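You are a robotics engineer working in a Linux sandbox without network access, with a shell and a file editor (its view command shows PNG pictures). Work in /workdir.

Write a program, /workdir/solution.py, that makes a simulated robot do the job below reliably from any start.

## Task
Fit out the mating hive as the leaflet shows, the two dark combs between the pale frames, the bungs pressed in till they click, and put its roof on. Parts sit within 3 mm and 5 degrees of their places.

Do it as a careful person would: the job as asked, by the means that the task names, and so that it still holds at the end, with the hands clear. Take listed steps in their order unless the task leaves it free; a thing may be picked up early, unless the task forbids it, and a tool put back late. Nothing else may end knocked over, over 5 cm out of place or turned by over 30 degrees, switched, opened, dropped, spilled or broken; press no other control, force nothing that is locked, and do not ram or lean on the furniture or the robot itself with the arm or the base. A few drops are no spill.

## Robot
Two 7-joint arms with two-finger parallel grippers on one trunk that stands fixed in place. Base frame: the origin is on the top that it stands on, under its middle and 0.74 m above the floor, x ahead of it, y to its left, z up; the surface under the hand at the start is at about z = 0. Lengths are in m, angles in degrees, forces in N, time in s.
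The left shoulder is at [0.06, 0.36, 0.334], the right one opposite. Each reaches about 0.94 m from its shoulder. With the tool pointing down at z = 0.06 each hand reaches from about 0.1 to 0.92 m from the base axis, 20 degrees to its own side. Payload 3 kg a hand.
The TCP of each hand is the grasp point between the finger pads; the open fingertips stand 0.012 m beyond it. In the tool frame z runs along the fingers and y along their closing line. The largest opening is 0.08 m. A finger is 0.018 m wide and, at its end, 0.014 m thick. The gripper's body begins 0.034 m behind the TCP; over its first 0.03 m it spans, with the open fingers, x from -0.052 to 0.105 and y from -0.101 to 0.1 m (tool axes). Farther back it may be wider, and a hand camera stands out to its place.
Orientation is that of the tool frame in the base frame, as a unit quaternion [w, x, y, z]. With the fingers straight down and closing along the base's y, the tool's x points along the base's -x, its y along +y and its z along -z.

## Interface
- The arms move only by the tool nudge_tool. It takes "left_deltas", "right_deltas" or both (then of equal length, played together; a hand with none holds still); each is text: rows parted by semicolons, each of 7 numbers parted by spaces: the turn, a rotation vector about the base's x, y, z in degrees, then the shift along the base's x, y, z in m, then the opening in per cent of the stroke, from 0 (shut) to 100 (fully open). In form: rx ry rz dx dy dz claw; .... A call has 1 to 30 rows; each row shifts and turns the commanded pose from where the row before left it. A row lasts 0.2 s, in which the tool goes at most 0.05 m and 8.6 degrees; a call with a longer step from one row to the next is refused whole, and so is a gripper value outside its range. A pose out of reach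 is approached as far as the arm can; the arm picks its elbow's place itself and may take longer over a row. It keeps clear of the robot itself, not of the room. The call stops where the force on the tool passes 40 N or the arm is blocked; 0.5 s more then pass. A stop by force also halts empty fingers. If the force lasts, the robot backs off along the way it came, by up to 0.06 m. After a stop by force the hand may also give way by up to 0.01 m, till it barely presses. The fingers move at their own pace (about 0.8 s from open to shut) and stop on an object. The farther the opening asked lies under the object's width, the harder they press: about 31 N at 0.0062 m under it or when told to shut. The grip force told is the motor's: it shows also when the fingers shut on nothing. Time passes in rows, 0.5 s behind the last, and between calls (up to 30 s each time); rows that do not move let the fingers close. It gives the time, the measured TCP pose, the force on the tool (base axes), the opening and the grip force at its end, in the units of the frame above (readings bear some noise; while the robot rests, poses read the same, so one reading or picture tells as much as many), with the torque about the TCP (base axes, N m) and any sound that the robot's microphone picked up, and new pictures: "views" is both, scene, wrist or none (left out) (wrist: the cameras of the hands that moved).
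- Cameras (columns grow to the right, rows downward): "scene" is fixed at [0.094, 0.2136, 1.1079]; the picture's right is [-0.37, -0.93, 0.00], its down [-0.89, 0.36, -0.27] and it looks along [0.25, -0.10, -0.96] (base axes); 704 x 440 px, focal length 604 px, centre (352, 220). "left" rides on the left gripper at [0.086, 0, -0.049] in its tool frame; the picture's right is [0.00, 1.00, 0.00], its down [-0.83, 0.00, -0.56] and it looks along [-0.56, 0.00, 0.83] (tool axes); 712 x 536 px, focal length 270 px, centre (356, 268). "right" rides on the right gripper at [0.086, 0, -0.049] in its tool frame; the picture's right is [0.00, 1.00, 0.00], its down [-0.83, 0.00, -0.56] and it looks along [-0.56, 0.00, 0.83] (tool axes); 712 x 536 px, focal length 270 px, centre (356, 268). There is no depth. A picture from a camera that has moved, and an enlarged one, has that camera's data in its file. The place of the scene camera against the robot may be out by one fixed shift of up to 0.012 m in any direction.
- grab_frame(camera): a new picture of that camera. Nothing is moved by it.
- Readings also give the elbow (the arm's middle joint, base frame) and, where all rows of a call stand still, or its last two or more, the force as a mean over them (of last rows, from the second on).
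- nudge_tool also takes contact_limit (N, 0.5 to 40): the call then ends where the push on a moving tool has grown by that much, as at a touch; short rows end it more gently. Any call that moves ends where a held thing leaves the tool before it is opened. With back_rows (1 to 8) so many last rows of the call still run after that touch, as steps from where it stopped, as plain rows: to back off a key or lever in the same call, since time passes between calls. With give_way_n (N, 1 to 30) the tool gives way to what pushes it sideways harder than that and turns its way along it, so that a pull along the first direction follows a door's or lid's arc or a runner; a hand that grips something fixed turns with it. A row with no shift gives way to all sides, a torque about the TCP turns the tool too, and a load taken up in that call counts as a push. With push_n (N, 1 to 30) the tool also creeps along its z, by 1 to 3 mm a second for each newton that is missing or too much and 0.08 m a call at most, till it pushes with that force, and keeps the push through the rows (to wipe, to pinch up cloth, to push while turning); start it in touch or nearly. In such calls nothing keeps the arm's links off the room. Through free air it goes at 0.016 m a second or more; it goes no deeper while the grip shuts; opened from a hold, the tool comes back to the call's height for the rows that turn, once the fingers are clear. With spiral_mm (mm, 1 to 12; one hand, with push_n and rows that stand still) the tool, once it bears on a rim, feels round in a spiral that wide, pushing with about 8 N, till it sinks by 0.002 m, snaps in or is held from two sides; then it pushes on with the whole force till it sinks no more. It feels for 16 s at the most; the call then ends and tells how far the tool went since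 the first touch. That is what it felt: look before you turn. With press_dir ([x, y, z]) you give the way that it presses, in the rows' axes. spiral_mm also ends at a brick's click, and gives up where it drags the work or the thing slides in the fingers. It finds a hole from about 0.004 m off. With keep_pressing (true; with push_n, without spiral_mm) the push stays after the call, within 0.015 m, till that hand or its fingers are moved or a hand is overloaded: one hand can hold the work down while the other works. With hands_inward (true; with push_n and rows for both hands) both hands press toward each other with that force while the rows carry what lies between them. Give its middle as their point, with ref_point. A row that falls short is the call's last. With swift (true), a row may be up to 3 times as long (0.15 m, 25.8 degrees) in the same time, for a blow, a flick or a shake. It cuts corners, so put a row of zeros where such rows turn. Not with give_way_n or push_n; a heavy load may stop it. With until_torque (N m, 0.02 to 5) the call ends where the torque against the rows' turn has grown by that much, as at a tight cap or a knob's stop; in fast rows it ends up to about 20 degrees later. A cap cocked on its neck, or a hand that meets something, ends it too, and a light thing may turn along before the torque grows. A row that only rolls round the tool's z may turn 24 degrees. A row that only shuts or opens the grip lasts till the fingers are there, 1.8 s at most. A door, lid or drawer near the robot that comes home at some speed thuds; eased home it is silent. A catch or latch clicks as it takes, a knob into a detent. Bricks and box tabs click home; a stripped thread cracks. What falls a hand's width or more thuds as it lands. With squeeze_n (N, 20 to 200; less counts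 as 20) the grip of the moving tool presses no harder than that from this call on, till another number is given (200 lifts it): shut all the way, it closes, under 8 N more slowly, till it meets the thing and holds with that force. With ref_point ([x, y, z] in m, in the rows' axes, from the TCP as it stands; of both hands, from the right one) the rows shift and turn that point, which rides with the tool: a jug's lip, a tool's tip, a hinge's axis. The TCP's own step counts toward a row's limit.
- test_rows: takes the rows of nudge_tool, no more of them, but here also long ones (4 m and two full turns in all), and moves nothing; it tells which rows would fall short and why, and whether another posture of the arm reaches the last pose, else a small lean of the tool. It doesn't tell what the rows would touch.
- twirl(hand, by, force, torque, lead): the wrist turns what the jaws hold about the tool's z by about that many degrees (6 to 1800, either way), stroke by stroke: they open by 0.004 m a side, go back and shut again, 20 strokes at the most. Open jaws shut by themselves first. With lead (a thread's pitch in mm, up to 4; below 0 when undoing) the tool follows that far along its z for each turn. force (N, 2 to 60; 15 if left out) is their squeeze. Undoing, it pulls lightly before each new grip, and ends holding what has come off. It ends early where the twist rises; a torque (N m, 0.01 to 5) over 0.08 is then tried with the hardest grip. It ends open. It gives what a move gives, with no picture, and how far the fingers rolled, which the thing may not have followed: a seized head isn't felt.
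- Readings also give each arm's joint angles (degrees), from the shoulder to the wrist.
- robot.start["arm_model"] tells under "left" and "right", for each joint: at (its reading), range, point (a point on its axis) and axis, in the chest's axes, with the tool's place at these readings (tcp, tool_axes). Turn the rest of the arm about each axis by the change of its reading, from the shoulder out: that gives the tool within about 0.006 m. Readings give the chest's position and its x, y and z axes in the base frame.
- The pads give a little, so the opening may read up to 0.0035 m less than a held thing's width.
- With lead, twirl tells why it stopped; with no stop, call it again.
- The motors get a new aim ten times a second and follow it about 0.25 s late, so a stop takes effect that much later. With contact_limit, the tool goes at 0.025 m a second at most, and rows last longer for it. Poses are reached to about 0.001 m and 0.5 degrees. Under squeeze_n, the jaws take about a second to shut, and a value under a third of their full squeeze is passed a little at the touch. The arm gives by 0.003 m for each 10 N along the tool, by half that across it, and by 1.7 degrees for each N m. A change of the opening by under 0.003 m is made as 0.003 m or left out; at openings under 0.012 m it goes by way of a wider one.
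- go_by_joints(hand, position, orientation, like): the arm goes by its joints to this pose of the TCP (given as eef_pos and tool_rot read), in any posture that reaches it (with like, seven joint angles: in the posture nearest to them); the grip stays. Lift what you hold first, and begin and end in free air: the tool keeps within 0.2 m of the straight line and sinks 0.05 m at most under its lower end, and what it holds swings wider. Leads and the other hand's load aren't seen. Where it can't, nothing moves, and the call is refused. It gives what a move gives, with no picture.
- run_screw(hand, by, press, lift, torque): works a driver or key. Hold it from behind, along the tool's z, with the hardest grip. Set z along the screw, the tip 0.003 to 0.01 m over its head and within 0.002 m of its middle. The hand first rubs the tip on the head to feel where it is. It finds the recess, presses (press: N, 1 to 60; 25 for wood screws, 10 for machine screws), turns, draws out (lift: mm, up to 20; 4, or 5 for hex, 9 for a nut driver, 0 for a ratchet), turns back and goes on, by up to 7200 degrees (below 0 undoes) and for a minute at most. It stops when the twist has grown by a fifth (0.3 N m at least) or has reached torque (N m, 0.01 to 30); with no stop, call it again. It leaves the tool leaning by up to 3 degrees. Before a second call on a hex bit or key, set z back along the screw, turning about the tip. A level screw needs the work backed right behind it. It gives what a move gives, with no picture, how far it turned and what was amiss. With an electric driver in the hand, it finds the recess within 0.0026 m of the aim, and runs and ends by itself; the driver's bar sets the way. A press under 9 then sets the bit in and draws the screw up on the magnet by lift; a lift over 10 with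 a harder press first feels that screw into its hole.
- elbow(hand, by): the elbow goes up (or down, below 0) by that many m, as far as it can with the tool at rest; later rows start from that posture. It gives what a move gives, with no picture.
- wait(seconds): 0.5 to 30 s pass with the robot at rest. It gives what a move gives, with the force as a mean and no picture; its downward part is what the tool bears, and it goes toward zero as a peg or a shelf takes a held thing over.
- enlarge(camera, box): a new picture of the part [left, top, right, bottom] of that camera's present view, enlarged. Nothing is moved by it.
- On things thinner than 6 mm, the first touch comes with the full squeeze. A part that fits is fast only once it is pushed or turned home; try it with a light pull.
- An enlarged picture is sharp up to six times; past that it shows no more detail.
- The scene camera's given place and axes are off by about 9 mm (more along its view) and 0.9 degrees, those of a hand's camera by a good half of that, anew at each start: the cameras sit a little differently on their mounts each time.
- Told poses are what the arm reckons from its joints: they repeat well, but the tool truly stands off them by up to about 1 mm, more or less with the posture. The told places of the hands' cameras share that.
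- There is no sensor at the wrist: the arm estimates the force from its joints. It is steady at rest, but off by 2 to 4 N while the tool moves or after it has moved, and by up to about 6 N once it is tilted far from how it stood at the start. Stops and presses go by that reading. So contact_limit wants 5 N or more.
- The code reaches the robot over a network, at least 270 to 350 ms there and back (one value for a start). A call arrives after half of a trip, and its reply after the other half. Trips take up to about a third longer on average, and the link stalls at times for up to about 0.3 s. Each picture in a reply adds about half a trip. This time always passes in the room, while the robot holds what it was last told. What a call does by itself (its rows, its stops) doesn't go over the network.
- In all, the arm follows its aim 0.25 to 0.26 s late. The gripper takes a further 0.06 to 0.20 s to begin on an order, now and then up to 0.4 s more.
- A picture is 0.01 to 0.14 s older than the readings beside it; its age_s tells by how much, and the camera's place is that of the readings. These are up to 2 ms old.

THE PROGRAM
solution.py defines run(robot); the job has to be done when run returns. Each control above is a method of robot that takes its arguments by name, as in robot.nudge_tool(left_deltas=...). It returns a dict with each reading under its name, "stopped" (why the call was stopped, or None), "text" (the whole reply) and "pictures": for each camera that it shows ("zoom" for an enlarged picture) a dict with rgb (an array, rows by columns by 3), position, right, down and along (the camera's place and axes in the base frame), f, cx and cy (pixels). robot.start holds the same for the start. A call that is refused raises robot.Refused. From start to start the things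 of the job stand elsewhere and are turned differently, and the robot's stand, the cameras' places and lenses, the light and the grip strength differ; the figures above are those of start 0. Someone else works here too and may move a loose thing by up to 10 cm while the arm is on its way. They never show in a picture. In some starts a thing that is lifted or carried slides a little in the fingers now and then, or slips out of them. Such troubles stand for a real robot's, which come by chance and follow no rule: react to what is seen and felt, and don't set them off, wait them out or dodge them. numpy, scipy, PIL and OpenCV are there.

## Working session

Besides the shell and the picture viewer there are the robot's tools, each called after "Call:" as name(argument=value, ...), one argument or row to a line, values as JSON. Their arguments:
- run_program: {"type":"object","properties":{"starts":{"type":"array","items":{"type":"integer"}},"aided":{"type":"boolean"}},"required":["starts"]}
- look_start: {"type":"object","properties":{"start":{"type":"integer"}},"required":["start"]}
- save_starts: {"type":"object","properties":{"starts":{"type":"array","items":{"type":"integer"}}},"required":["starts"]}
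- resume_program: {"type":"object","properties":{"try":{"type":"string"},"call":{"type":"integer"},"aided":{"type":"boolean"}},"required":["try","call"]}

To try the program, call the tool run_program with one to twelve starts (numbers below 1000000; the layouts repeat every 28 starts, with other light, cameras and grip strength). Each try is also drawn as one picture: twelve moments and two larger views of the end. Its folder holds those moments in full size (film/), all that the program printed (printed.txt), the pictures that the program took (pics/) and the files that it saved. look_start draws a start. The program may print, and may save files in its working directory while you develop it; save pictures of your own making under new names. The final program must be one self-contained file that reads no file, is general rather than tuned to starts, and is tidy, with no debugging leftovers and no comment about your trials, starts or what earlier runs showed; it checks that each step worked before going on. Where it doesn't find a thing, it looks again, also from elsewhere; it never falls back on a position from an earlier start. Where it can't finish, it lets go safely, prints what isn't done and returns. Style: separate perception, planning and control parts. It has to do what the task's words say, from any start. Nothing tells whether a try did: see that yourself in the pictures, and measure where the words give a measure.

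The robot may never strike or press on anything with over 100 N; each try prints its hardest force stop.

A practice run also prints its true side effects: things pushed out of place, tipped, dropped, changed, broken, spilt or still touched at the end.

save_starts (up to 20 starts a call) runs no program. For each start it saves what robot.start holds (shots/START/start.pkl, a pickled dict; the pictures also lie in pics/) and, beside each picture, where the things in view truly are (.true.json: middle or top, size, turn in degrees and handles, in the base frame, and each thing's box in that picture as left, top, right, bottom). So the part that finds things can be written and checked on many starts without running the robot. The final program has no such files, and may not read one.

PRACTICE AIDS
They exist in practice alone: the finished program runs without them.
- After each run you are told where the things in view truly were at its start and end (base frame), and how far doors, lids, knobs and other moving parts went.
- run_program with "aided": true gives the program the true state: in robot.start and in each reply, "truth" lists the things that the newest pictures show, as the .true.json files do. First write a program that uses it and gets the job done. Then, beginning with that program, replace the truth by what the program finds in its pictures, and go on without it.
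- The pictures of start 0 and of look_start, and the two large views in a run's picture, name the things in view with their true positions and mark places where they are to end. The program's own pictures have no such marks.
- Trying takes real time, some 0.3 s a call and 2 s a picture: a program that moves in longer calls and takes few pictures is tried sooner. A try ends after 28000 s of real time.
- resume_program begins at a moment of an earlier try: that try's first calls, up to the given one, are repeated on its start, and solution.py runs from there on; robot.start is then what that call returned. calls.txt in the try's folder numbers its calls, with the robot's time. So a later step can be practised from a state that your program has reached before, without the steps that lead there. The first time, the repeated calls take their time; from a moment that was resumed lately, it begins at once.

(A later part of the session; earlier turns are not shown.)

```bash
cd /workdir; cat src/a_geometry.py src/b_things.py
```

```text
"""Fit out the mating hive in the leaflet's order.

The file has five parts: geometry, the things of the job, perception, planning and control.
Poses are 4 x 4 matrices in the base frame; lengths are in m and angles in degrees.
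"""
import heapq
import itertools
from contextlib import contextmanager, suppress
from dataclasses import dataclass, field, replace
from functools import cached_property, lru_cache

import cv2
import numpy as np
from scipy.optimize import least_squares
from scipy.spatial.transform import Rotation

MM = 0.001
HANDS = ("left", "right")
X, Y, Z = np.eye(3)


class Trouble(Exception):
    """A step did not work as planned."""


class OutOfReach(Trouble):
    """An arm can't get where it was to go."""


class Slip(Trouble):
    """A thing has slipped out of a hand."""


class DeadEnd(Trouble):
    """There is no way on from the scene as it has been seen."""


# =====================================================================================
# Geometry
# =====================================================================================

def shift(x=0.0, y=0.0, z=0.0):
    pose = np.eye(4)
    pose[:3, 3] = x, y, z
    return pose


def turn(axis, degrees):
    pose = np.eye(4)
    pose[:3, :3] = Rotation.from_euler(axis, degrees, degrees=True).as_matrix()
    return pose


def about(axis, angles):
    """Rotation matrices about y or z for an array of angles in rad."""
    cos, sin, matrices = np.cos(angles), np.sin(angles), np.zeros(np.shape(angles) + (3, 3))
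    i, j, k = (2, 0, 1) if axis == "y" else (0, 1, 2)
    matrices[..., i, i], matrices[..., j, j], matrices[..., k, k] = cos, cos, 1
    matrices[..., j, i], matrices[..., i, j] = sin, -sin
    return matrices


def from_twist(twist):
    """The pose of a shift (m) and a rotation vector (rad)."""
    pose = shift(*twist[:3])
    pose[:3, :3] = Rotation.from_rotvec(twist[3:]).as_matrix()
    return pose


def from_axes(y, z):
    """The turn that has these y and z axes."""
    pose = np.eye(4)
    pose[:3, :3] = np.stack([np.cross(y, z), y, z], axis=1)
    return pose


def inverse(pose):
    result = np.eye(4)
    result[:3, :3] = pose[:3, :3].T
    result[:3, 3] = -pose[:3, :3].T @ pose[:3, 3]
    return result


def apply(pose, points):
    return np.asarray(points, float) @ pose[:3, :3].T + pose[:3, 3]


def unit(vectors):
    return vectors / np.maximum(np.linalg.norm(vectors, axis=-1, keepdims=True), 1e-12)


def rotation_between(start, end):
    """The rotation vector (degrees, base axes) that turns one pose into another."""
    return Rotation.from_matrix(end[:3, :3] @ start[:3, :3].T).as_rotvec(degrees=True)


def gap(start, end):
    """Distance and angle between two poses."""
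    return np.linalg.norm(end[:3, 3] - start[:3, 3]), np.linalg.norm(rotation_between(start, end))


def close(one, two, distance, degrees):
    return bool(np.all(np.array(gap(one, two)) < (distance, degrees)))


def blend(start, end, share):
    pose = from_twist(np.r_[0, 0, 0, np.radians(rotation_between(start, end)) * share]) @ start
    pose[:3, 3] = start[:3, 3] + share * (end[:3, 3] - start[:3, 3])
    return pose


def line(start, end, step=0.02, angle=10.0):
    """Poses along the straight way, the start left out."""
    distance, degrees = gap(start, end)
    count = max(1, int(np.ceil(max(distance / step, degrees / angle))))
    return [blend(start, end, i / count) for i in range(1, count + 1)]


def raised(pose, height):
    return shift(z=height) @ pose


def shift_between(start, end):
    return shift(*(end - start)[:3, 3])


def heading(vector):
    return np.degrees(np.arctan2(vector[1], vector[0]))


def wrap(degrees):
    return (degrees + 180.0) % 360.0 - 180.0


class Boxes:
    """A set of oriented boxes."""

    def __init__(self, centres, axes, halves):
        self.centres, self.axes, self.halves = centres, axes, halves

    @classmethod
    def of(cls, spans):
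        """From rows of x0, x1, y0, y1, z0, z1 in mm."""
        spans = np.sort(np.array(spans, float).reshape(-1, 3, 2), axis=2) * MM
        return cls(spans.mean(2), np.tile(np.eye(3), (len(spans), 1, 1)), np.ptp(spans, axis=2) / 2)

    @classmethod
    def join(cls, sets):
        sets = [cls.of([])] + list(sets)
        return cls(*(np.concatenate([getattr(s, name) for s in sets]) for name in ("centres", "axes", "halves")))

    def at(self, pose):
        return Boxes(apply(pose, self.centres), pose[:3, :3] @ self.axes, self.halves)

    def along(self, poses):
        """A copy at each of several poses."""
        poses = np.asarray(poses)
        centres = self.centres @ poses[:, :3, :3].transpose(0, 2, 1) + poses[:, None, :3, 3]
        axes = poses[:, None, :3, :3] @ self.axes
        return Boxes(centres.reshape(-1, 3), axes.reshape(-1, 3, 3), np.tile(self.halves, (len(poses), 1)))

    def corners(self):
        signs = np.array(list(itertools.product((-1, 1), repeat=3)))
        offsets = np.einsum("bij,bsj->bsi", self.axes, self.halves[:, None] * signs)
        return (self.centres[:, None] + offsets).reshape(-1, 3)

    def local(self, points):
        return ((points - self.centres[:, None]) @ self.axes).transpose(1, 0, 2)

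    def distance(self, points):
        """Signed distance from each point to the nearest box."""
        excess = np.abs(self.local(points)) - self.halves
        distances = np.linalg.norm(np.maximum(excess, 0), axis=2) + np.minimum(excess.max(2), 0)
        return distances.min(1, initial=np.inf)

    def hide(self, eye, points):
        """Which points lie behind a box as seen from the eye."""
        origin = self.local(eye[None])
        ray = self.local(points) - origin
        ray[np.abs(ray) < 1e-9] = 1e-9
        one, two = (-self.halves - origin) / ray, (self.halves - origin) / ray
        enter, leave = np.minimum(one, two).max(2), np.maximum(one, two).min(2)
        return ((enter < leave) & (enter > 0) & (enter < 1)).any(1)

    def cast(self, eye, rays):
        """How far unit rays go from the eye before they meet a box, and that box's index or -1."""
        ranges, indices = np.full(len(rays), np.inf), np.full(len(rays), -1)
        for index, (centre, axes, half) in enumerate(zip(self.centres, self.axes, self.halves)):
            toward = centre - eye
            spare = toward @ toward - half @ half
            near = np.nonzero(rays @ toward > (np.sqrt(spare) if spare > 0 else -np.inf))[0]
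            one, two = ((toward @ axes + sign * half) / (rays[near] @ axes + 1e-12) for sign in (-1, 1))
            enter, leave = np.minimum(one, two).max(1), np.maximum(one, two).min(1)
            first = (enter < leave) & (enter > 0) & (enter < ranges[near])
            ranges[near[first]], indices[near[first]] = enter[first], index
        return ranges, indices

    def grown(self, margin):
        return Boxes(self.centres, self.axes, self.halves + margin)

    def clearance(self, other, enough=0.03):
        """The gap to another set by separating axes; negative where they overlap."""
        offsets = other.centres[None] - self.centres[:, None]
        reach = [np.einsum("bij,bj->bi", np.abs(s.axes), s.halves) for s in (self, other)]
        mine, theirs = np.nonzero((np.abs(offsets) - reach[0][:, None] - reach[1][None]).max(2) < enough)
        if not len(mine):
            return enough
        a, b = self.axes[mine].transpose(0, 2, 1), other.axes[theirs].transpose(0, 2, 1)
        crossed = np.cross(a[:, :, None], b[:, None]).reshape(-1, 9, 3)
        crossed = np.where(np.linalg.norm(crossed, axis=2, keepdims=True) < 1e-6, a[:, :1], crossed)
        axes = unit(np.concatenate([a, b, crossed], axis=1))
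        apart = np.abs(axes @ offsets[mine, theirs][..., None])
        apart -= np.abs(axes @ self.axes[mine]) @ self.halves[mine][..., None]
        apart -= np.abs(axes @ other.axes[theirs]) @ other.halves[theirs][..., None]
        return min(enough, apart.max(axis=(1, 2)).min())


# =====================================================================================
# The things of the job
# =====================================================================================
# Every shape is drawn in mm as it stands in the finished hive: origin under its middle,
# x toward the hive's back, y along the hive, z up.

def both_sides(material, *span, axis):
    mirrored = list(span)
    mirrored[2 * axis:2 * axis + 2] = -span[2 * axis + 1], -span[2 * axis]
    return [(material, *span), (material, *mirrored)]


def walls(material, x, y, thickness, bottom, top):
    return (both_sides(material, x - thickness, x, -y, y, bottom, top, axis=0)
            + both_sides(material, thickness - x, x - thickness, y - thickness, y, bottom, top, axis=1))


def spread(low, high, step):
    count = max(1, int(round((high - low) / step)))
    return low + (np.arange(count) + 0.5) * (high - low) / count


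def columns(rows):
    return [np.array(column) for column in zip(*rows)]


@dataclass
class Resting:
    """One way in which a shape lies on the table, with coloured points that then show and one at its middle."""
    pose: np.ndarray
    points: np.ndarray
    normals: np.ndarray
    materials: np.ndarray
    mark: np.ndarray
    mark_material: str


@dataclass
class Skin:
    """Points spread evenly over a shape's faces, and which of them show from each of some directions."""
    points: np.ndarray
    normals: np.ndarray
    materials: np.ndarray
    exposure: np.ndarray

    def exposed(self, directions):
        return self.exposure[tuple(np.rint(3 * directions + 3).astype(int).T)]


class Shape:
    """Boxes with materials, and the points on their edges and faces that a camera can check."""

    def __init__(self, blocks, labels=(), step=5, symmetry=2):
        self.boxes = self.screens = self.bulk = Boxes.of([block[1:] for block in blocks])
        self.step, self.material, self.symmetry = step * MM, blocks[0][0], symmetry
        main = Boxes.of([block[1:] for block in blocks if block[0] == self.material]).corners()
        self.extent = main.min(0), main.max(0)
        self.paint = Boxes.of([block[1:] for block in [*blocks, *labels]]), [block[0] for block in [*blocks, *labels]]
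        self.edges, self.faces = [], []
        for index, block in enumerate(blocks):
            self._add_block(block[0], self.boxes.centres[index], self.boxes.halves[index])
        for material, *span in labels:
            self._add_label(material, Boxes.of([span]))
        self.middle = np.mean(self.extent, axis=0)

    def _free(self, points):
        return self.boxes.distance(points) > 0

    def _add_block(self, material, centre, half):
        axes = np.eye(3)
        for k in range(3):
            i, j = (k + 1) % 3, (k + 2) % 3
            for a, b in itertools.product((-1, 1), repeat=2):
                one, two = a * axes[i], b * axes[j]
                points = centre + (one + two) * half + np.outer(spread(-half[k], half[k], self.step), axes[k])
                convex = np.all([self._free(points + 1e-4 * d) for d in (one + two, one - two, two - one)], axis=0)
                self.edges += [(p, axes[k], one, two, material, True) for p in points[convex]]
            grid = np.array([u * axes[i] + v * axes[j] for u in spread(-half[i], half[i], 2 * self.step)
                             for v in spread(-half[j], half[j], 2 * self.step)])
            for normal in (axes[k], -axes[k]):
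                points = centre + normal * half + grid
                self.faces += [(p, normal, material, 4 * half[i] * half[j] / len(grid))
                               for p in points[self._free(points + 1e-4 * normal)]]

    def _add_label(self, material, label):
        centre, half, axes = label.centres[0], label.halves[0], np.eye(3)
        self.faces = [(p, n, material if label.distance(p[None])[0] < 1e-4 else m, a) for p, n, m, a in self.faces]
        for k in (0, 1):
            for side in (axes[1 - k], -axes[1 - k]):
                for along in spread(-half[k], half[k], self.step):
                    rim = unit(axes[2] + 0.01 * side)
                    self.edges.append((centre + side * half + along * axes[k], axes[k], axes[2], rim, material, True))

    def add_ring(self, material, y, z, radius, slopes, crease=True):
        """A round edge between two faces whose normals rise by so many degrees from the outward direction."""
        for spin in about("z", spread(0, 2 * np.pi, 0.14)):
            normals = [spin @ turn("y", -slope)[:3, 0] for slope in slopes]
            self.edges.append(((radius * spin[:, 0] + [0, y, z]) * MM, spin[:, 1], *normals, material, crease))

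    def add_cylinder(self, material, radius, bottom, top):
        angles = np.linspace(0, 2 * np.pi, 25)
        radials = np.stack([np.cos(angles), np.sin(angles), 0 * angles], axis=1)
        for one, two in zip(radials, radials[1:]):
            radial, arc = unit(one + two), radius * angles[1]
            for z in spread(bottom, top, 2.5):
                self.edges.append(((radial * radius + Z * z) * MM, Z, one, two, material, False))
                self.faces.append(((radial * radius + Z * z) * MM, radial, material, 2.5 * arc * MM ** 2))
            self.faces += [((radial * radius * share + Z * z) * MM, normal, material, radius * arc / 4 * MM ** 2)
                           for share in (0.5, 0.87) for z, normal in ((top, Z), (bottom, -Z))]

    def _surround(self):
        """Points just outside the outline, each with the normals of the two faces that meet there."""
        half, axes, rows = np.ptp(self.extent, axis=0) / 2, np.eye(3), []
        for k, a, b in itertools.product(range(3), (-1, 1), (-1, 1)):
            one, two = a * axes[(k + 1) % 3], b * axes[(k + 2) % 3]
            rows += [(self.middle + (one + two) * (half + max(4 * MM, 0.06 * half.max())) + along * axes[k], one, two)
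                     for along in spread(-half[k], half[k], half.max() / 2)]
        return columns(rows)

    def _resting(self, pose, sides, focus):
        points, normals, materials, _ = columns(self.faces)
        up = pose[2, :3]
        top = (normals @ up > 0.5) & ~self.screens.hide(self.middle + 100 * up, points + MM * normals)
        outer = (np.abs(normals @ up) < 0.5) & (((points - self.middle) * normals).sum(1) > 0)
        groups = [top & (materials == material) for material in sorted(set(materials[top]))]
        groups += [outer & (materials == self.material)] * sides
        random = np.random.default_rng(0)
        chosen = np.concatenate([random.choice(np.nonzero(group)[0], 24 if self.material in materials[group] else 10)
                                 for group in groups])
        mark = np.argmin(np.linalg.norm(np.cross(points - self.middle - np.array(focus) * MM, up), axis=1) + ~top)
        return Resting(pose, points[chosen], normals[chosen], materials[chosen], points[mark], materials[mark])

    def finish(self, rests=(np.eye(4),), sides=False, focus=(0, 0, 0)):
        """Rests are the ways in which it can lie; with sides, its walls show better than its top."""
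< truncated lines 352-376 >
...eshape(exposure, (7, 7, 7, -1)))


HIVE_RIM = 137
GROOVE = -42
NOTCHES = (-16, 20, 56, 92)
HOLES = (-75, 75)
IN_RACK = [shift(z=8 * MM)]


def hive_shape():
    blocks = walls("yellow", 82, 127, 6, 0, HIVE_RIM) + [("yellow", -76, 76, -121, 121, 0, 12)]
    blocks += both_sides("liner", -68, 68, 113, 121, 12, 125, axis=1)
    blocks += both_sides("liner", 68, 76, -121, GROOVE - 3.5, 12, 125, axis=0)
    blocks += both_sides("liner", 68, 76, GROOVE + 3.5, 121, 12, 114, axis=0)
    starts = [GROOVE + 3.5] + [y + 11 for y in NOTCHES]
    for start, end in zip(starts, [y - 11 for y in NOTCHES] + [121]):
        blocks += both_sides("liner", 68, 76, start, end, 114, 125, axis=0)
    blocks += [("yellow", -117, -82, -50, 50, 6, 12)]
    blocks += both_sides("metal", -87, -82, 30.5, 38, 12, 70.5, axis=1)
    blocks += both_sides("metal", -90, -87, 23, 38, 12, 70.5, axis=1)
    return Shape(blocks, step=6, symmetry=1).finish(sides=True)


def frame_shape(label, wax):
    blocks = [("pale", -75, 75, -10, 10, 90, 100), ("liner", -55, 55, -7, 7, 0, 7), (wax, -55, 55, -3, 3, 7, 90)]
    blocks += both_sides("liner", 55, 61.5, -7, 7, 0, 90, axis=0)
    return Shape(blocks, [(label, -20, 20, -7, 7, 100, 100.1)], step=4).finish(IN_RACK)


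def crown_shape():
    shape = Shape([("pine", -75, 75, -120, 120, 0, 6), ("cork", -7, 7, -35, 35, 6, 26)], step=6)
    for y in HOLES:
        shape.add_ring("pine", y, 6, 12.5, (90, 180))
        shape.faces = [face for face in shape.faces if np.hypot(face[0][0], face[0][1] - y * MM) > 14 * MM]
    return shape.finish()


def bung_shape():
    """Of its rounded head only the outline shows as an edge."""
    shape = Shape([("cork", -17, 17, -17, 17, 7, 23), ("cork", -11, 11, -11, 11, 0, 7)], symmetry=12)
    shape.edges, shape.faces = [], []
    slabs = Boxes.of([(-16.2, 16.2, -4.3, 4.3, 7.2, 22), (-10.4, 10.4, -2.8, 2.8, 0, 8)])
    shape.screens = slabs.along([turn("z", angle) for angle in range(0, 180, 30)])
    shape.bulk = Boxes.of([(-15, 15, -15, 15, 7, 23)])
    shape.add_cylinder("cork", 17, 7, 22.5)
    shape.add_cylinder("cork", 11, 0, 7)
    shape.add_ring("cork", 0, 0, 11, (-90, 0))
    for z, radius, slopes in ((6.9, 17, (-50, 0)), (21.8, 17, (0, 45)), (23, 15.8, (45, 90))):
        shape.add_ring("cork", 0, z, radius, slopes, crease=False)
    return shape.finish()


def roof_shape():
    blocks = [("metal", -90, 90, -135, 135, 42, 44), ("cork", -8, 8, -45, 45, 44, 64)]
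    return Shape(blocks + walls("yellow", 90, 135, 6, 0, 42), step=7).finish()


def rack_shape():
    blocks = [("brown", -60, 60, -125, 125, 0, 8)]
    for y, half in ((-100, 3.5), (-60, 4), (-20, 8), (20, 8), (60, 8), (100, 8)):
        blocks += [("brown", -60, 60, y + side * half, y + side * (half + 7), 8, 28) for side in (-1, 1)]
    return Shape(blocks, step=10, symmetry=1).finish(focus=(0, -110, 0))


def leaflet_shape():
    """A card that leans back from its foot line; only its margins are plain paper."""
    shape = Shape([("paper", -3, 0, -210, 210, 0, 315)], step=12, symmetry=1)
    shape.faces = [face for face in shape.faces if abs(face[0][1]) > 0.19 or face[0][2] < 0.02]
    return shape.finish([turn("y", 33)])


def gate_shape():
    """It lies tilted on its knob, or flat with the knob up."""
    rests = [shift(z=1.9 * MM) @ turn("y", -75.9), shift(z=2 * MM) @ turn("y", 90)]
    blocks = [("metal", -2, 2, -30, 30, 0, 100), ("red", -21.7, -2, -9, 9, 79.7, 98.5)]
    return Shape(blocks, step=3, symmetry=1).finish(rests)


def feeder_shape():
    blocks = walls("white", 66.5, 31.5, 3, 0, 105)
    blocks += [("white", -63.5, 63.5, -28.5, 28.5, 0, 3), ("white", -6, 6, -28.5, 28.5, 85, 105)]
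    shape = Shape(blocks, step=4)
    shape.bulk = Boxes.of([(-66.5, 66.5, -31.5, 31.5, 0, 105)])
    return shape.finish(sides=True)


HIVE = hive_shape()
GATE = gate_shape()
EXCLUDER = Shape([("blue", -75, 75, -3, 3, 0, 112)], step=4).finish(IN_RACK, sides=True)
FEEDER = feeder_shape()
COMB = frame_shape("red", "brown")
FOUNDATION = frame_shape("white", "yellow")
CROWN = crown_shape()
BUNG = bung_shape()
ROOF = roof_shape()
RACK = rack_shape()
LEAFLET = leaflet_shape()


PALM = Boxes.of([(-23, 23, -103, 103, -60, -34), (-33, 33, -105, 105, -125, -60), (-54, 0, -20, 20, -85, -40),
                 (72, 114, -16, 16, -80, -36), (30, 90, -8, 8, -100, -60), (-47, 47, -47, 47, -200, -100)])


@lru_cache(64)
def finger_boxes(opening):
    inner = opening / MM / 2
    blocks = (both_sides("", -9, 9, inner, inner + 14, -5, 12, axis=1)
              + both_sides("", -10, 10, inner + 6, inner + 20, -14, -5, axis=1)
              + both_sides("", -11, 11, inner + 6, inner + 27, -34, -14, axis=1))
    return Boxes.of([block[1:] for block in blocks])


@lru_cache(64)
def hand_boxes(opening):
    """Fingers, body, camera and wrist in the tool frame."""
    return Boxes.join([finger_boxes(opening), PALM])


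@dataclass(eq=False)
class Hold:
    """A place to pinch a thing, in its own frame and in mm."""
    point: tuple
    axis: np.ndarray  # the closing line
    width: float
    depth: float  # how far the fingertips reach below the point
    spare: float  # opening beyond the width on the way in
    cost: float = 0.0
    fits: bool = False  # whether the thing can be put in its seat by this hold
    tilts: tuple = (0, 15, -15, 30, -30, 38, 45)
    flips: tuple = (1, -1)


@dataclass(eq=False)
class Thing:
    name: str
    shape: Shape
    holds: list = ()
    seat: np.ndarray = None  # its place in the hive's frame
    stops: tuple = ()  # heights over the seat (mm) just before it enters something narrow
    lays: list = ()  # the ways in which it can be set on the bare table
    pads: list = ()  # points (mm) over which the fingertips can press to slide it on the table
    finger_floor: float = 0.0  # the height in the hive (mm) under which there is no room for the fingers beside it
    slack: float = 4.3  # how far (mm) over its seat a touch counts as having arrived
    standoff: float = 0.0  # how far (mm) it keeps off the hive's front wall down to its first stop
    pose: np.ndarray = None  # None while it is in a hand or isn't found
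    lost_at: np.ndarray = None  # the point where it was when it went missing
    clicked: bool = False

    @property
    def boxes(self):
        return self.shape.boxes.at(self.pose)

    @property
    def middle(self):
        return apply(self.pose, self.shape.middle)

    @property
    def upright(self):
        return self.pose is not None and self.pose[2, 2] > 0.95

    @property
    def may_sink(self):
        """Whether it can fall to the bottom of the hive, where no hand can get at it."""
        return self.shape in (GATE, EXCLUDER, FEEDER, COMB, FOUNDATION)

    def lose(self):
        """Note that it isn't seen where it was. The hive keeps its place until it is seen elsewhere."""
        if self.pose is not None:
            self.lost_at, self.pose = self.middle, self.pose if self.shape is HIVE else None

    @contextmanager
    def imagined_at(self, pose):
        present, self.pose = self.pose, pose
        try:
            yield
        finally:
            self.pose = present


def seat_at(x, y, z):
    return shift(x * MM, y * MM, z * MM)


def gate():
    holds = [Hold((-14, 0, 89), Y, 18, 7.5, 22, fits=True, tilts=(0, -5, -10, -15), flips=(1,))]
    holds += [Hold((0, 0, z), Y, 60, 12, spare, abs(z - 50) / 30 + (20 - spare) / 8)
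              for z in (50, 35, 65, 20) for spare in (20, 10)]
    holds += [Hold((0, y, z), X, 4, 5, 16, 1) for y, z in ((-20, 30), (20, 30), (0, 10))]
    return Thing("gate", GATE, holds, seat_at(-84.2, 0, 12), (66,), [rest.pose for rest in GATE.rests],
                 [(0, 0, z) for z in (50, 70, 30)], standoff=7)


def excluder():
    holds = [Hold((x, 0, 102), Y, 6, depth, 14, (10 - depth) / 8 + abs(x) / 20, True)
             for x in (0, -45, 45) for depth in (10, 6)]
    holds += [Hold((x, 0, z), Y, 6, 6, 14, 1) for x, z in itertools.product((-65, 0, 65), (10, 56, 102))]
    holds += [Hold((x * 58.7, 0, 56 + z * 39.7), unit(x * X - z * Z), 64, 3, 14, 2, tilts=(0,))
              for x, z in itertools.product((-1, 1), repeat=2)]
    pads = [(x, 0, z) for x, z in itertools.product((0, -40, 40), (56, 30, 82))]
    return Thing("excluder", EXCLUDER, holds, seat_at(0, GROOVE, 12), (131,), pads=pads)


def feeder():
    holds = [Hold((0, 0, 100), X, 12, depth, 20, (15 - depth) / 8, True) for depth in (15, 11)]
    holds += [Hold((x, 0, 100), Y, 63, depth, 16, 1 + abs(x) / 30 + (17 - depth) / 5)
              for x in (0, -30, 30) for depth in (17, 6)]
    holds += [Hold((x, 0, z), Y, 63, 10, 16, 3) for x, z in ((-58, 85), (58, 85), (-58, 20), (58, 20), (0, 8))]
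    holds += [Hold((x, y, 100), axis, 3, 10, 16, 3)
              for x, y, axis in ((-65, 0, X), (65, 0, X), (-20, -30, Y), (-20, 30, Y), (20, -30, Y), (20, 30, Y))]
    return Thing("feeder", FEEDER, holds, seat_at(0, -79, 12), (131,), [np.eye(4)])


def frame(name, shape, notch):
    holds = [Hold((x, 0, 95), Y, 20, depth, spare, cost + abs(x) / 20, True)
             for x in (0, -35, 35) for depth, spare, cost in ((7, 6, 0), (2, 4, 3))]
    holds += [Hold((x, 0, 95), Z, 10, 8, 14) for x in (-73.5, 73.5)]
    holds += [Hold((x, y, 95), Z, 10, 2.7, 14, 2) for x in (-40, 0, 40) for y in (-7, 7)]
    holds += [Hold((x, 0, z), Y, 14, 5, 10, 1) for x, z in ((-58, 45), (58, 45), (-58, 10), (58, 10), (0, 4))]
    lays = [shift(z=10 * MM) @ turn("x", angle) for angle in (90, -90)]
    pads = [(0, 0, 95), (-58, 0, 45), (58, 0, 45), (0, 0, 4)]
    return Thing(name, shape, holds, seat_at(0, notch, 24), (123, 28), lays, pads, 126 if shape is FOUNDATION else 0)


def crown_board():
    pads = [(0, 0, 16)] + [(x, y, 3) for x in (-45, 45) for y in (0, -85, 85)]
    return Thing("crown board", CROWN, [Hold((0, 0, 16), X, 14, 7, 24, fits=True)], seat_at(0, 0, 125), (22,),
                 [np.eye(4)], pads)


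def bung(name, hole):
    holds = [Hold((0, 0, 15), turn("z", angle)[:3, 0], 34, 5.5, 16, fits=True) for angle in range(0, 180, 30)]
    holds += [Hold((0, 0, 11.5), Z, 23, 5, 16, 1)]
    return Thing(name, BUNG, holds, seat_at(0, hole, 124), (25,), [np.eye(4)], slack=10)


def roof():
    holds = [Hold((0, 0, 54), X, 16, 7, 24, fits=True)] + [Hold((x, 0, 10), X, 6, 12, 20, 2) for x in (-87, 87)]
    return Thing("roof", ROOF, holds, seat_at(0, 0, 121), (40,), [np.eye(4)], [(0, 0, 54)])


def job_parts():
    """The parts in the leaflet's order."""
    return [gate(), excluder(), feeder(), frame("first comb", COMB, NOTCHES[1]), frame("second comb", COMB, NOTCHES[2]),
            frame("first pale frame", FOUNDATION, NOTCHES[0]), frame("second pale frame", FOUNDATION, NOTCHES[3]),
            crown_board(), bung("first bung", HOLES[0]), bung("second bung", HOLES[1]), roof()]


class Scene:
    """Where the things are, as far as they have been seen."""

    TABLE = Boxes.of([(-400, 1400, -1400, 1400, -100, 0)])
    POST = Boxes.join([Boxes.of([(-100, 60, -55, 55, 0, 80), (-100, 90, -30, 30, 80, 130)]),
                       Boxes.of([(-25, 25, -22, 22, 0, 1000)]).at(shift(-0.005, 0, 0.12) @ turn("y", -10))])
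    FEET = Boxes.of([(-100, 135, y - 60, y + 60, 0, 140) for y in (-360, 360)]
                    + [(-100, 90, y - 95, y + 95, 0, 50) for y in (-360, 360)])
    UNSEEN = Boxes.of([(150, 900, -800, 800, 0, 170), (620, 900, -800, 800, 0, 270)])
    WALLS = Boxes.of([(-900, 900, -1100, -880, 0, 1200), (500, 700, -1000, 1000, 0, 250)])

    def __init__(self):
        self.hive, self.rack, self.leaflet = Thing("hive", HIVE), Thing("rack", RACK), Thing("leaflet", LEAFLET)
        self.parts = job_parts()
        self.gate, self.excluder, self.feeder, *frames, self.crown, first_bung, second_bung, self.roof = self.parts
        self.things = [self.hive, self.leaflet, self.roof, self.excluder, *frames, self.rack, self.crown, self.feeder,
                       first_bung, second_bung, self.gate]  # the plainest first, since they hide the others
        self.fitted = []
        self.centre = None  # where the hive stood at first, in the middle of the table

    def work_area(self):
        return (0.08, self.centre[1] - 0.68), (self.centre[0] + 0.47, self.centre[1] + 0.68)

    def set_pose(self, thing, pose):
        """Nothing reaches into the table, and the hive takes the parts in it along."""
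        if pose is None:
            return thing.lose()
        pose = raised(pose, -min(thing.shape.screens.at(pose).corners()[:, 2].min(), 0))
        for part in self.fitted if thing is self.hive else ():
            part.pose = pose @ part.seat
        thing.pose = pose

    def known(self, without=()):
        return [thing for thing in self.things if thing.pose is not None and thing not in without]

    def obstacles(self, without=(), table=True):
        walls = self.WALLS.at(shift(0.35, 0.2) if self.centre is None else shift(*self.centre))
        fixed = [self.POST, self.FEET, walls] + [self.TABLE] * table + [self.UNSEEN] * (self.leaflet.pose is None)
        return Boxes.join(fixed + [thing.boxes for thing in self.known(without)])

    def screens(self, without=()):
        """What can hide a thing from a camera."""
        return Boxes.join(thing.shape.bulk.at(thing.pose) for thing in self.known(without))

    def solids(self, without=()):
        """What nothing can reach into."""
        return Boxes.join([self.TABLE] + [thing.shape.screens.at(thing.pose) for thing in self.known(without)])

    def paint(self, without=()):
        """The boxes of the table and of the things whose colours are known, and their materials."""
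        things = self.known([*without, self.leaflet])
        table = Boxes.of([(-70, self.centre[0] / MM + 500, -690, 690, -100, 0)]).at(shift(y=self.centre[1]))
        return (Boxes.join([table] + [thing.shape.paint[0].at(thing.pose) for thing in things]),
                ["table"] + [material for thing in things for material in thing.shape.paint[1]])

    def pits(self, load):
        """The spaces over the things into which a load must not fall."""
        things = [self.hive] * load.may_sink + [self.rack, self.feeder] * (load is self.gate)
        spans = [(thing.pose, thing.shape.extent[1] / MM + 25) for thing in things if thing.upright]
        return [Boxes.of([(-x, x, -y, y, 0, 2000)]).at(pose) for pose, (x, y, _) in spans]

    def twins(self, part):
        """The parts of the same shape that are still to be fitted, itself among them."""
        return [twin for twin in self.parts if twin.shape is part.shape and twin not in self.fitted]

    def count_fitted(self, part):
        part.pose = self.hive.pose @ part.seat
        self.fitted.append(part)

    def seats(self, part, hive=None):
        """The poses, all alike by its symmetry, in which a part sits in the hive."""
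        seat = (self.hive.pose if hive is None else hive) @ part.seat
        return [seat @ turn("z", angle) for angle in range(0, 360, 360 // part.shape.symmetry)]
```

```bash
cd /workdir; sed -n 130,165p src/b_things.py; cat src/e_arm.py
```

```text
        mark = np.argmin(np.linalg.norm(np.cross(points - self.middle - np.array(focus) * MM, up), axis=1) + ~top)
        return Resting(pose, points[chosen], normals[chosen], materials[chosen], points[mark], materials[mark])

    def finish(self, rests=(np.eye(4),), sides=False, focus=(0, 0, 0)):
        """Rests are the ways in which it can lie; with sides, its walls show better than its top."""
        self.edges, self.surround = columns(self.edges), self._surround()
        self.rests = [self._resting(pose, sides, focus) for pose in rests]
        return self

    def resting(self, pose):
        return max(self.rests, key=lambda rest: rest.pose[2, :3] @ pose[2, :3])

    def is_at_rest(self, pose):
        """Whether a pose is one of those in which it lies at the start."""
        difference = self.resting(pose).pose[2] - pose[2]
        return np.linalg.norm(difference[:3]) < 0.04 and abs(difference[3]) < 3 * MM

    def half_turns(self, pose):
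        """The poses that fill the same outline as this one but differ from it."""
        axes = "xyz" if self.symmetry == 1 else "x"
        return [pose @ shift(*self.middle) @ turn(axis, 180) @ shift(*-self.middle) for axis in axes]

    @cached_property
    def skin(self):
        *faces, areas = columns(self.faces)
        chosen = np.searchsorted(np.cumsum(areas), spread(0, areas.sum(), areas.sum() / 240))
        points, normals, materials = (column[chosen] for column in faces)
        exposure = [~self.screens.hide(self.middle + 0.35 * unit(np.array(direction)), points + MM * normals)
                    for direction in itertools.product(range(-3, 4), repeat=3)]
        return Skin(points, normals, materials, np.reshape(exposure, (7, 7, 7, -1)))


HIVE_RIM = 137
GROOVE = -42
NOTCHES = (-16, 20, 56, 92)
HOLES = (-75, 75)
# =====================================================================================
# Planning
# =====================================================================================

class Arm:
    """The kinematics of one arm. Joint angles are given as the robot reads them."""

    UPPER = np.array([0.0825, 0, 0.316])
    FORE = np.array([-0.0825, 0, 0.384])
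    WRIST = np.array([-0.088, 0, 0.207])
    RADII = np.array([0.1, 0.083, 0.062, 0.062, 0.062, 0.062, 0.06, 0.06, 0.062, 0.062, 0.058, 0.058, 0.055,
                      0.06, 0.052, 0.052])
    TRUNK = slice(0, 8)
    LIMB = slice(6, None)
    STRAIN_LIMIT = 7.0
    ROLLS = np.radians(np.arange(-207.0, 118.0, 2.0))

    def __init__(self, model, chest):
        self.shoulder = np.array(model["point"][0]) + chest
        self.limits = np.array(model["range"])
        mirror = np.sign(model["axis"][0][2])
        self.signs = np.array([mirror, 1, mirror, 1, mirror, 1, mirror])

    def links(self, joints):
        """The orientations of the seven links, for one posture or many."""
        angles = np.radians(np.asarray(joints) * self.signs)
        return list(itertools.accumulate((about(axis, angles[..., i]) for i, axis in enumerate("zyzyzyz")), np.matmul))

    def tool(self, joints):
        links = self.links(joints)
        pose = np.tile(np.eye(4), np.shape(joints)[:-1] + (1, 1))
        pose[..., :3, 3] = self.shoulder + links[2] @ self.UPPER + links[3] @ self.FORE + links[5] @ self.WRIST
        pose[..., :3, :3] = links[6]
        return pose

    def spheres(self, joints):
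        """Centres of the spheres (of RADII) that cover the arm from its foot to its wrist."""
        links = self.links(joints)
        elbow = self.shoulder + links[2] @ self.UPPER
        wrist, shoulder = elbow + links[3] @ self.FORE, self.shoulder + 0 * elbow
        side = self.signs[0] * links[4][..., 1]
        return np.stack([shoulder - [0, 0, 0.3], shoulder - [0, 0, 0.2], shoulder - [0, 0, 0.11],
                         shoulder + 0.07 * links[1][..., 1], shoulder - 0.07 * links[1][..., 1],
                         shoulder + 0.1 * links[1][..., 2], shoulder + 0.19 * links[1][..., 2],
                         shoulder + 0.27 * links[1][..., 2], elbow + 0.055 * links[3][..., 1],
                         elbow - 0.055 * links[3][..., 1], wrist - 0.28 * links[3][..., 2],
                         wrist - 0.19 * links[3][..., 2], wrist - 0.1 * links[3][..., 2] + 0.06 * side, wrist,
                         wrist + 0.07 * side, wrist + links[5] @ [-0.088, 0, -0.03]], axis=-2)

    def follow(self, joints, poses):
        """The postures that track poses with the least joint motion, as the arm does, from several first postures."""
        path = []
        for pose in poses:
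            for _ in range(2):
                links = self.links(joints)
                upper, fore, wrist = links[2] @ self.UPPER, links[3] @ self.FORE, links[5] @ self.WRIST
                levers = np.stack([upper + fore + wrist] * 3 + [fore + wrist, wrist, wrist, 0 * wrist], axis=1)
                axes = np.stack([link[..., 1 if i % 2 else 2] for i, link in enumerate(links)], axis=1)
                jacobian = np.concatenate([np.cross(axes, levers), axes], axis=2) * self.signs[:, None]
                twist = Rotation.from_matrix(pose[:3, :3] @ links[6].transpose(0, 2, 1)).as_rotvec()
                error = np.hstack([pose[:3, 3] - self.shoulder - levers[:, 0], twist])[..., None]
                damped = jacobian.transpose(0, 2, 1) @ jacobian + 1e-5 * np.eye(6)
                joints = joints + np.degrees(jacobian @ np.linalg.solve(damped, error))[..., 0]
            path.append(joints)
        return np.stack(path, axis=1)

    def postures(self, tool):
        """All postures within the joints' ranges that put the tool at a pose."""
        roll = np.tile(self.ROLLS * self.signs[6], 2)
        hand = tool[:3, :3] @ about("z", -roll)
        back = (self.shoulder - tool[:3, 3]) @ hand + self.WRIST
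        upper, fore = np.linalg.norm(self.UPPER), np.linalg.norm(self.FORE)
        straight = np.arctan2(self.UPPER[0], self.UPPER[2]) - np.arctan2(self.FORE[0], self.FORE[2])
        with np.errstate(invalid="ignore", divide="ignore"):
            bend = straight + np.arccos(((back ** 2).sum(1) - upper ** 2 - fore ** 2) / (2 * upper * fore))
            seen = -(about("y", -bend) @ self.UPPER + self.FORE)
            twist = np.arcsin(-back[:, 1] / seen[:, 0])
        twist[len(self.ROLLS):] = np.pi - twist[len(self.ROLLS):]
        nod = np.arctan2(seen[:, 0] * np.cos(twist), seen[:, 2]) - np.arctan2(back[:, 0], back[:, 2])
        top = hand @ about("y", -nod) @ about("z", -twist) @ about("y", -bend)
        lean = np.arccos(np.clip(top[:, 2, 2], -1, 1))
        solutions = [np.stack([np.arctan2(s * top[:, 1, 2], s * top[:, 0, 2]), s * lean,
                               np.arctan2(s * top[:, 2, 1], -s * top[:, 2, 0]), bend, twist, nod, roll], axis=1)
                     for s in (1, -1)]
        joints = np.degrees(np.vstack(solutions)) * self.signs
        middle = self.limits.mean(1)
        joints = middle + wrap(joints - middle)
        return joints[((joints > self.limits[:, 0]) & (joints < self.limits[:, 1])).all(1)]

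    def strain(self, joints):
        """How awkward postures are: near a joint's end, the elbow swung or low, the wrist flipped."""
        room = np.minimum(joints - self.limits[:, 0], self.limits[:, 1] - joints)
        room[..., 3] = np.minimum(2.5 * room[..., 3], 1.5 * (joints[..., 3] - 35))
        links = self.links(joints)
        elbow_height = (links[2] @ self.UPPER)[..., 2]
        return (12 * np.exp(-np.maximum(room, -50) / 8).sum(-1) + 2 * links[3][..., 2, 1] ** 2
                + (joints[..., 2] / 100) ** 2 + (joints[..., 4] / 100) ** 2
                + 30 * np.maximum(0.15 - elbow_height, 0) + np.maximum(20 - joints[..., 5], 0) / 10)

    def easy_postures(self, tool, count=8):
        """The easiest postures for a pose that differ well from each other."""
        joints = self.postures(tool)
        strain = self.strain(joints)
        chosen = []
        for index in np.argsort(strain)[:(strain < self.STRAIN_LIMIT).sum()]:
            if len(chosen) < count and all(np.abs(joints[index] - other).max() > 15 for other in chosen):
                chosen.append(joints[index])
        return np.array(chosen).reshape(-1, 7)
```

```bash
cd /workdir; sed -n 1,300p src/f_planner.py
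```

```text
@dataclass
class Grasp:
    hold: Hold
    tool: np.ndarray  # the tool's pose in the thing's frame
    cost: float

    @property
    def opening(self):
        return (self.hold.width + self.hold.spare) * MM


@dataclass
class Stroke:
    """A way of the tool, in straight legs, between a thing and free air."""
    way: list  # the tool's poses from the contact to the entry
    path: np.ndarray  # the postures along it
    rest: np.ndarray  # the other arm's posture meanwhile
    cost: float

    @property
    def contact(self):
        return self.way[0]

    @property
    def entry(self):
        return self.way[-1]


@dataclass
class Meeting:
    """The other hand takes a thing over."""
    grasp: Grasp
    arrive: Stroke = None
    leave: Stroke = None


@dataclass
class Slide:
    """One hand presses on a thing and moves it over the table."""
    hand: object
    stroke: Stroke
    motion: np.ndarray
    cost: float


@dataclass
class Transfer:
    """One hand takes a thing and sets it down at a target."""
    hand: object
    grasp: Grasp
    cost: float
    final: bool = True  # whether the target is the part's seat
    pick: Stroke = None  # None if the hand has it already
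    meeting: Meeting = None
    place: Stroke = None
    target: np.ndarray = None


def tool_down(position, yaw, tilt=0.0):
    """The fingers down; a tilt above 0 lifts the camera's side."""
    return shift(*position) @ turn("z", yaw) @ turn("y", 180 + tilt)


def tool_for_view(mount, target, yaw, pitch, distance):
    """The tool pose that aims its camera at a point, pitched from straight down toward the yaw."""
    tool = tool_down((0, 0, 0), yaw, np.degrees(np.arccos(mount[2, 2])) - pitch)
    return shift(*(target - apply(tool @ mount, [0, 0, distance]))) @ tool


def fingertip_reach(tilt):
    """How far the lowest corner of tilted fingers lies under the TCP."""
    return (12 * np.cos(np.radians(tilt)) + 9 * np.sin(np.radians(abs(tilt)))) * MM


def grasps(holds, pose):
    """The ways to pinch a thing from above, where the closing line isn't too steep."""
    for hold in holds:
        closing, point = pose[:3, :3] @ hold.axis, apply(pose, np.array(hold.point) * MM)
        down, fingers = unit(closing[2] * closing - Z), finger_boxes((hold.width + hold.spare) * MM)
        for flip, tilt in itertools.product(hold.flips, hold.tilts) if abs(closing[2]) < 0.75 else ():
            tool = shift(*point - fingertip_reach(tilt) * down) @ from_axes(flip * closing, down) @ turn("y", tilt)
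            depth = min(hold.depth * MM, (fingers.at(tool).corners()[:, 2].min() - 0.7 * MM) / -down[2])
            if depth > MM:
                yield Grasp(hold, inverse(pose) @ shift(*depth * down) @ tool,
                            hold.cost + (tilt / 22) ** 2 + (tilt < 0) * 0.3)


def release_height(part, grasp):
    """How far over its seat the fingers have to let a part go."""
    tips = finger_boxes(grasp.opening).at(part.seat @ grasp.tool).corners()[:, 2].min()
    return max(part.finger_floor * MM - tips, 0.0)


def sphere_gap(boxes, centres, radii):
    distances = boxes.distance(centres.reshape(-1, 3)).reshape(centres.shape[:-1])
    return (distances - radii).min()


def shortest_path(nodes, passable):
    """The indices of the shortest chain of postures from the first to the second, or None."""
    queue, settled = [(0.0, [0])], set()
    while queue:
        _, path = heapq.heappop(queue)
        here = path[-1]
        if here in settled or here and not passable(path[-2], here):
            continue
        if here == 1:
            return path
        settled.add(here)
        for onward in set(range(len(nodes))) - settled:
            length = np.abs(np.diff(nodes[path + [onward, 1]], axis=0)).max(1).sum()
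            heapq.heappush(queue, (length + 30 * len(path), path + [onward]))
    return None


class Planner:
    """Finds postures, ways and grasps that keep clear of the things and of the robot itself."""

    CARRY_HEIGHT = 0.27
    EASY = 7.0  # the cost of a transfer up to which no detour is sought

    def __init__(self, scene, hands):
        self.scene, self.hands = scene, hands
        self.random = np.random.default_rng(0)
        self.failures = []  # hands and contacts of the strokes that went wrong in the present step
        self.endings = {}  # for a part, the ways to seat it after a hand-over

    def other(self, hand):
        return next(other for other in self.hands if other is not hand)

    # ----- clearance

    def gaps(self, hand, postures, body, obstacles, rest):
        """The least gap of an arm to the things, and that of it and its hand to the robot."""
        other = self.other(hand)
        mine, theirs = hand.arm.spheres(postures), other.arm.spheres(rest)
        my_hand, their_hand = body.along(hand.arm.tool(postures)), other.body.at(other.arm.tool(rest))
        radii, limb, trunk = Arm.RADII, Arm.LIMB, Arm.TRUNK
        between = np.linalg.norm(mine[:, :, None] - theirs, axis=3) - radii[:, None] - radii
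        own = min(sphere_gap(body, apply(inverse(tool), centres[trunk]), radii[trunk])
                  for tool, centres in zip(hand.arm.tool(postures), mine))
        return np.array([sphere_gap(obstacles, mine[:, limb], radii[limb]),
                         min(sphere_gap(their_hand, mine[:, limb], radii[limb]), between.min(), own,
                             sphere_gap(my_hand, theirs, radii), my_hand.clearance(their_hand))])

    def stroke(self, hand, way, opening, obstacles, rests=None):
        """The easiest postures for a way of the tool, given from the contact back to the entry, or None."""
        poses = way[:1] + [pose for a, b in zip(way, way[1:]) for pose in line(a, b, step=0.025)]
        fingers = finger_boxes(opening).along(poses).clearance(obstacles)
        palm = PALM.along(poses).clearance(obstacles)
        first = hand.arm.easy_postures(way[0]) if fingers > 0 and palm > 2 * MM else []
        if not len(first):
            return None
        paths = hand.arm.follow(first, poses)
        strains = hand.arm.strain(paths).max(1) + np.maximum(np.ptp(paths, axis=1).max(1) - 40, 0) / 15
        tightness = 3 * np.exp(-palm / 0.005) + np.exp(-fingers / 0.002)
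        tightness += 1.5 * sum(who is hand and close(failed, way[0], 0.04, 20) for who, failed in self.failures)
        rests = rests or (self.rest(self.other(hand)), self.rest(self.other(hand), way[0]))
        best = None
        for index in np.argsort(strains)[:(strains < Arm.STRAIN_LIMIT).sum()]:
            for effort, rest in enumerate(rests):
                cost = strains[index] + tightness + effort
                if best is None or cost + 0.4 < best.cost:
                    room = self.gaps(hand, paths[index], hand_boxes(opening), obstacles, rest)
                    cost += 4 * np.exp(-room.min() / 0.012)
                    if room.min() > 5 * MM and (best is None or cost < best.cost):
                        best = Stroke(way, paths[index], rest, cost)
        return best

    # ----- ways through free air

    def rest(self, hand, work=None):
        """A posture in which an idle arm is out of the way; with work, its shoulder turns its slim side there."""
        side, shoulder = hand.side, hand.arm.shoulder
        offset = [0.32, side * max(side * (self.scene.centre[1] - shoulder[1]) + 0.45, 0.0), 0.08]
        if work is None:
            return hand.arm.easy_postures(tool_down(shoulder + offset, heading(offset)))[0]
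        inward = np.clip(-0.65 * side * heading(work[:3, 3] - shoulder), -10, 60)
        return np.array([inward, -20, -inward - max(abs(heading(offset)), 35), 115, 0, 80, 0])

    def posture(self, hand, tools):
        """The easiest clear posture for any of several tool poses, and that pose."""
        obstacles, rest = self.scene.obstacles([hand.load]), self.other(hand).joints
        options = [(hand.arm.strain(joints) + np.abs(joints - hand.joints).max() / 150, joints, tool)
                   for tool in tools if hand.body.at(tool).clearance(obstacles) >= 0.025
                   for joints in hand.arm.easy_postures(tool, 3)]
        for _, joints, tool in sorted(options, key=lambda option: option[0]):
            if self.gaps(hand, joints[None], hand.body, obstacles, rest).min() > 0.025:
                return joints, tool
        raise Trouble(f"the {hand.name} arm has no clear posture there")

    def viewpoint(self, hand, target, yaws, pitches, distances):
        """The easiest posture and tool pose among some ways of looking at a point."""
        return self.posture(hand, [tool_for_view(hand.mount, np.array(target), *way)
                                   for way in itertools.product(yaws, pitches, distances)])

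    def leg_gaps(self, hand, start, end, obstacles, pits):
        """The least gaps to the things and to the robot on the straight way in joint space."""
        postures = np.linspace(start, end, 3 + int(np.abs(end - start).max() / 4))
        tools = hand.arm.tool(postures)
        places = tools[:, :3, 3]
        if (np.linalg.norm(places - np.linspace(places[0], places[-1], len(places)), axis=1).max() > 0.16
                or places[:, 2].min() < min(places[0, 2], places[-1, 2]) - 0.035
                or any(pit.distance(hand.load_middles(tools)).min() < 0 for pit in pits)):
            return -np.ones(2)
        room = hand.body.along(tools).clearance(obstacles)
        if room < -0.02:
            return -np.ones(2)
        return np.minimum(self.gaps(hand, postures, hand.body, obstacles, self.other(hand).joints), [room, 1])

    def vias(self, hand, ends, pits):
        """Postures to pass through: first some beside the ends and round the pits, then batches of random ones."""
        tools, beside = hand.arm.tool(ends), []
        corners = np.vstack([np.zeros((0, 3))] + [pit.grown(0.035).corners()[::2] for pit in pits])
        corners[:, 2] = tools[:, 2, 3].max()
        for end, tool in zip(ends, tools):
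            offsets = [(0, 0, 0.08), (0, 0, 0.18), (0.1, 0, 0.1), (-0.1, 0, 0.1), (0, 0.15, 0.02), (0, -0.15, 0.02),
                       (0, 0.15, 0.12), (0, -0.15, 0.12), (0.05, 0.1, 0.05), (0.05, -0.1, 0.05), *corners - tool[:3, 3]]
            beside += [hand.arm.follow(end[None], line(tool, shift(*by) @ tool, step=0.05))[0, -1] for by in offsets]
        yield beside + [ends.mean(0)] + ([] if self.scene.centre is None else [self.rest(hand)])
        for _ in range(1 if pits else 3):
            shares = np.clip(self.random.uniform(-0.5, 1.5, (40, 1)), 0, 1)
            scatter = self.random.uniform(5, 25, (40, 1)) * self.random.standard_normal((40, 7))
            yield ends[0] + shares * (ends[1] - ends[0]) + scatter

    def route_round(self, hand, goal, pits):
        """Postures by which an arm gets to a goal while its load keeps off some pits, or None."""
        obstacles, nodes = self.scene.obstacles([hand.load]), [np.array(hand.joints), goal]

        @lru_cache(None)
        def room(one, two):
            return self.leg_gaps(hand, nodes[one], nodes[two], obstacles, pits)

        def passable(one, two):
            tightest = np.minimum(room(one, one), room(two, two))
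            return (room(one, two) >= np.minimum(0.023, tightest - 0.2 * np.abs(tightest) - 0.5 * MM)).all()

        if room(1, 1).min() < MM:
            return None
        if passable(0, 1):
            return [goal]
        for vias in self.vias(hand, np.array(nodes), pits):
            nodes += [via for via in vias if hand.arm.strain(via) < 1.5 * Arm.STRAIN_LIMIT
                      and self.leg_gaps(hand, via, via, obstacles, pits).min() > 0.015]
            path = shortest_path(np.array(nodes), passable)
            if path:
                return [nodes[index] for index in path[1:]]
        return None

    def route(self, hand, goal):
        """Postures by which an arm gets to a goal; a load goes round the open hive where it can."""
        ends = hand.arm.tool(np.array([hand.joints, goal]))
        pits = [pit for pit in (self.scene.pits(hand.load) if hand.load else [])
                if pit.distance(hand.load_middles(ends)).min() > 0]
        route = pits and self.route_round(hand, goal, pits) or self.route_round(hand, goal, [])
        if not route:
            raise OutOfReach(f"the {hand.name} arm has no clear way")
        return route

    # ----- taking and setting down

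    def lifts(self, way, least_rise):
        """A way led on to the height for carrying or, with a penalty, less high: the robot may be in its own way."""
        rises = max(self.CARRY_HEIGHT - way[-1][2, 3], least_rise), least_rise
        return [(penalty, way + [raised(way[-1], rise)]) for penalty, rise in zip((0, 2), rises)]

    def ways_to_seat(self, part, grasp, seat):
        """Ways with penalties. A part that may sink comes in along the hive, lined up with it; the gate before it."""
        drop, hive = release_height(part, grasp), self.scene.hive.pose
        way = [raised(seat @ grasp.tool, height) for height in (drop, part.stops[0] * MM)]
        runs = np.array([-1, 1]) * (HIVE.extent[1][1] + part.shape.extent[1][1] + 0.035) - part.seat[1, 3]
        legs = [(3 * (abs(run) - 0.08), (0, run, 0)) for run in runs] * part.may_sink
        if part.standoff:
            way.append(shift(*0.01 * Z - part.standoff * MM * hive[:3, 0]) @ way[-1])
            legs += [(penalty + 0.7, leg + 0.035 * Z) for penalty, leg in legs] + [(0.7, (-0.04, 0, 0.05))]
            above, level = self.lifts(way, 0.01)[:1], [(0, way)]
        else:
            above = level = self.lifts(way, max(HIVE_RIM + 20 - part.seat[2, 3] / MM - part.stops[0], 20) * MM)
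        return ([(penalty + 2.5 * part.may_sink, way) for penalty, way in above]
                + [(penalty + extra, way + [shift(*hive[:3, :3] @ leg) @ way[-1]])
                   for penalty, way in level for extra, leg in legs])

    def easiest(self, hand, ways, opening, obstacles):
        """The easiest stroke on any of some ways with penalties, or None."""
        best = None
        for penalty, way in sorted(ways, key=lambda entry: entry[0]):
            stroke = None if best and best.cost < penalty + 3 else self.stroke(hand, way, opening, obstacles)
            if stroke and (best is None or stroke.cost + penalty < best.cost):
                best = replace(stroke, cost=stroke.cost + penalty)
        return best

    def pick(self, hand, thing, grasp):
        """The stroke to a grasp: the fingers come from above or, under an overhang, along themselves."""
        contact, own = thing.pose @ grasp.tool, thing.shape.screens.at(thing.pose)
        if (finger_boxes((grasp.hold.width + 2) * MM).at(contact).clearance(own) < 0
                or PALM.at(contact).clearance(thing.boxes) < 3 * MM):
            return None
        for back in (unit(Z - contact[2, 1] * contact[:3, 1]), -contact[:3, 2]):
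            way = [contact, shift(*0.045 * back) @ contact]
            if hand_boxes(grasp.opening).along(line(*way, step=0.009)).clearance(own) > 0:
```

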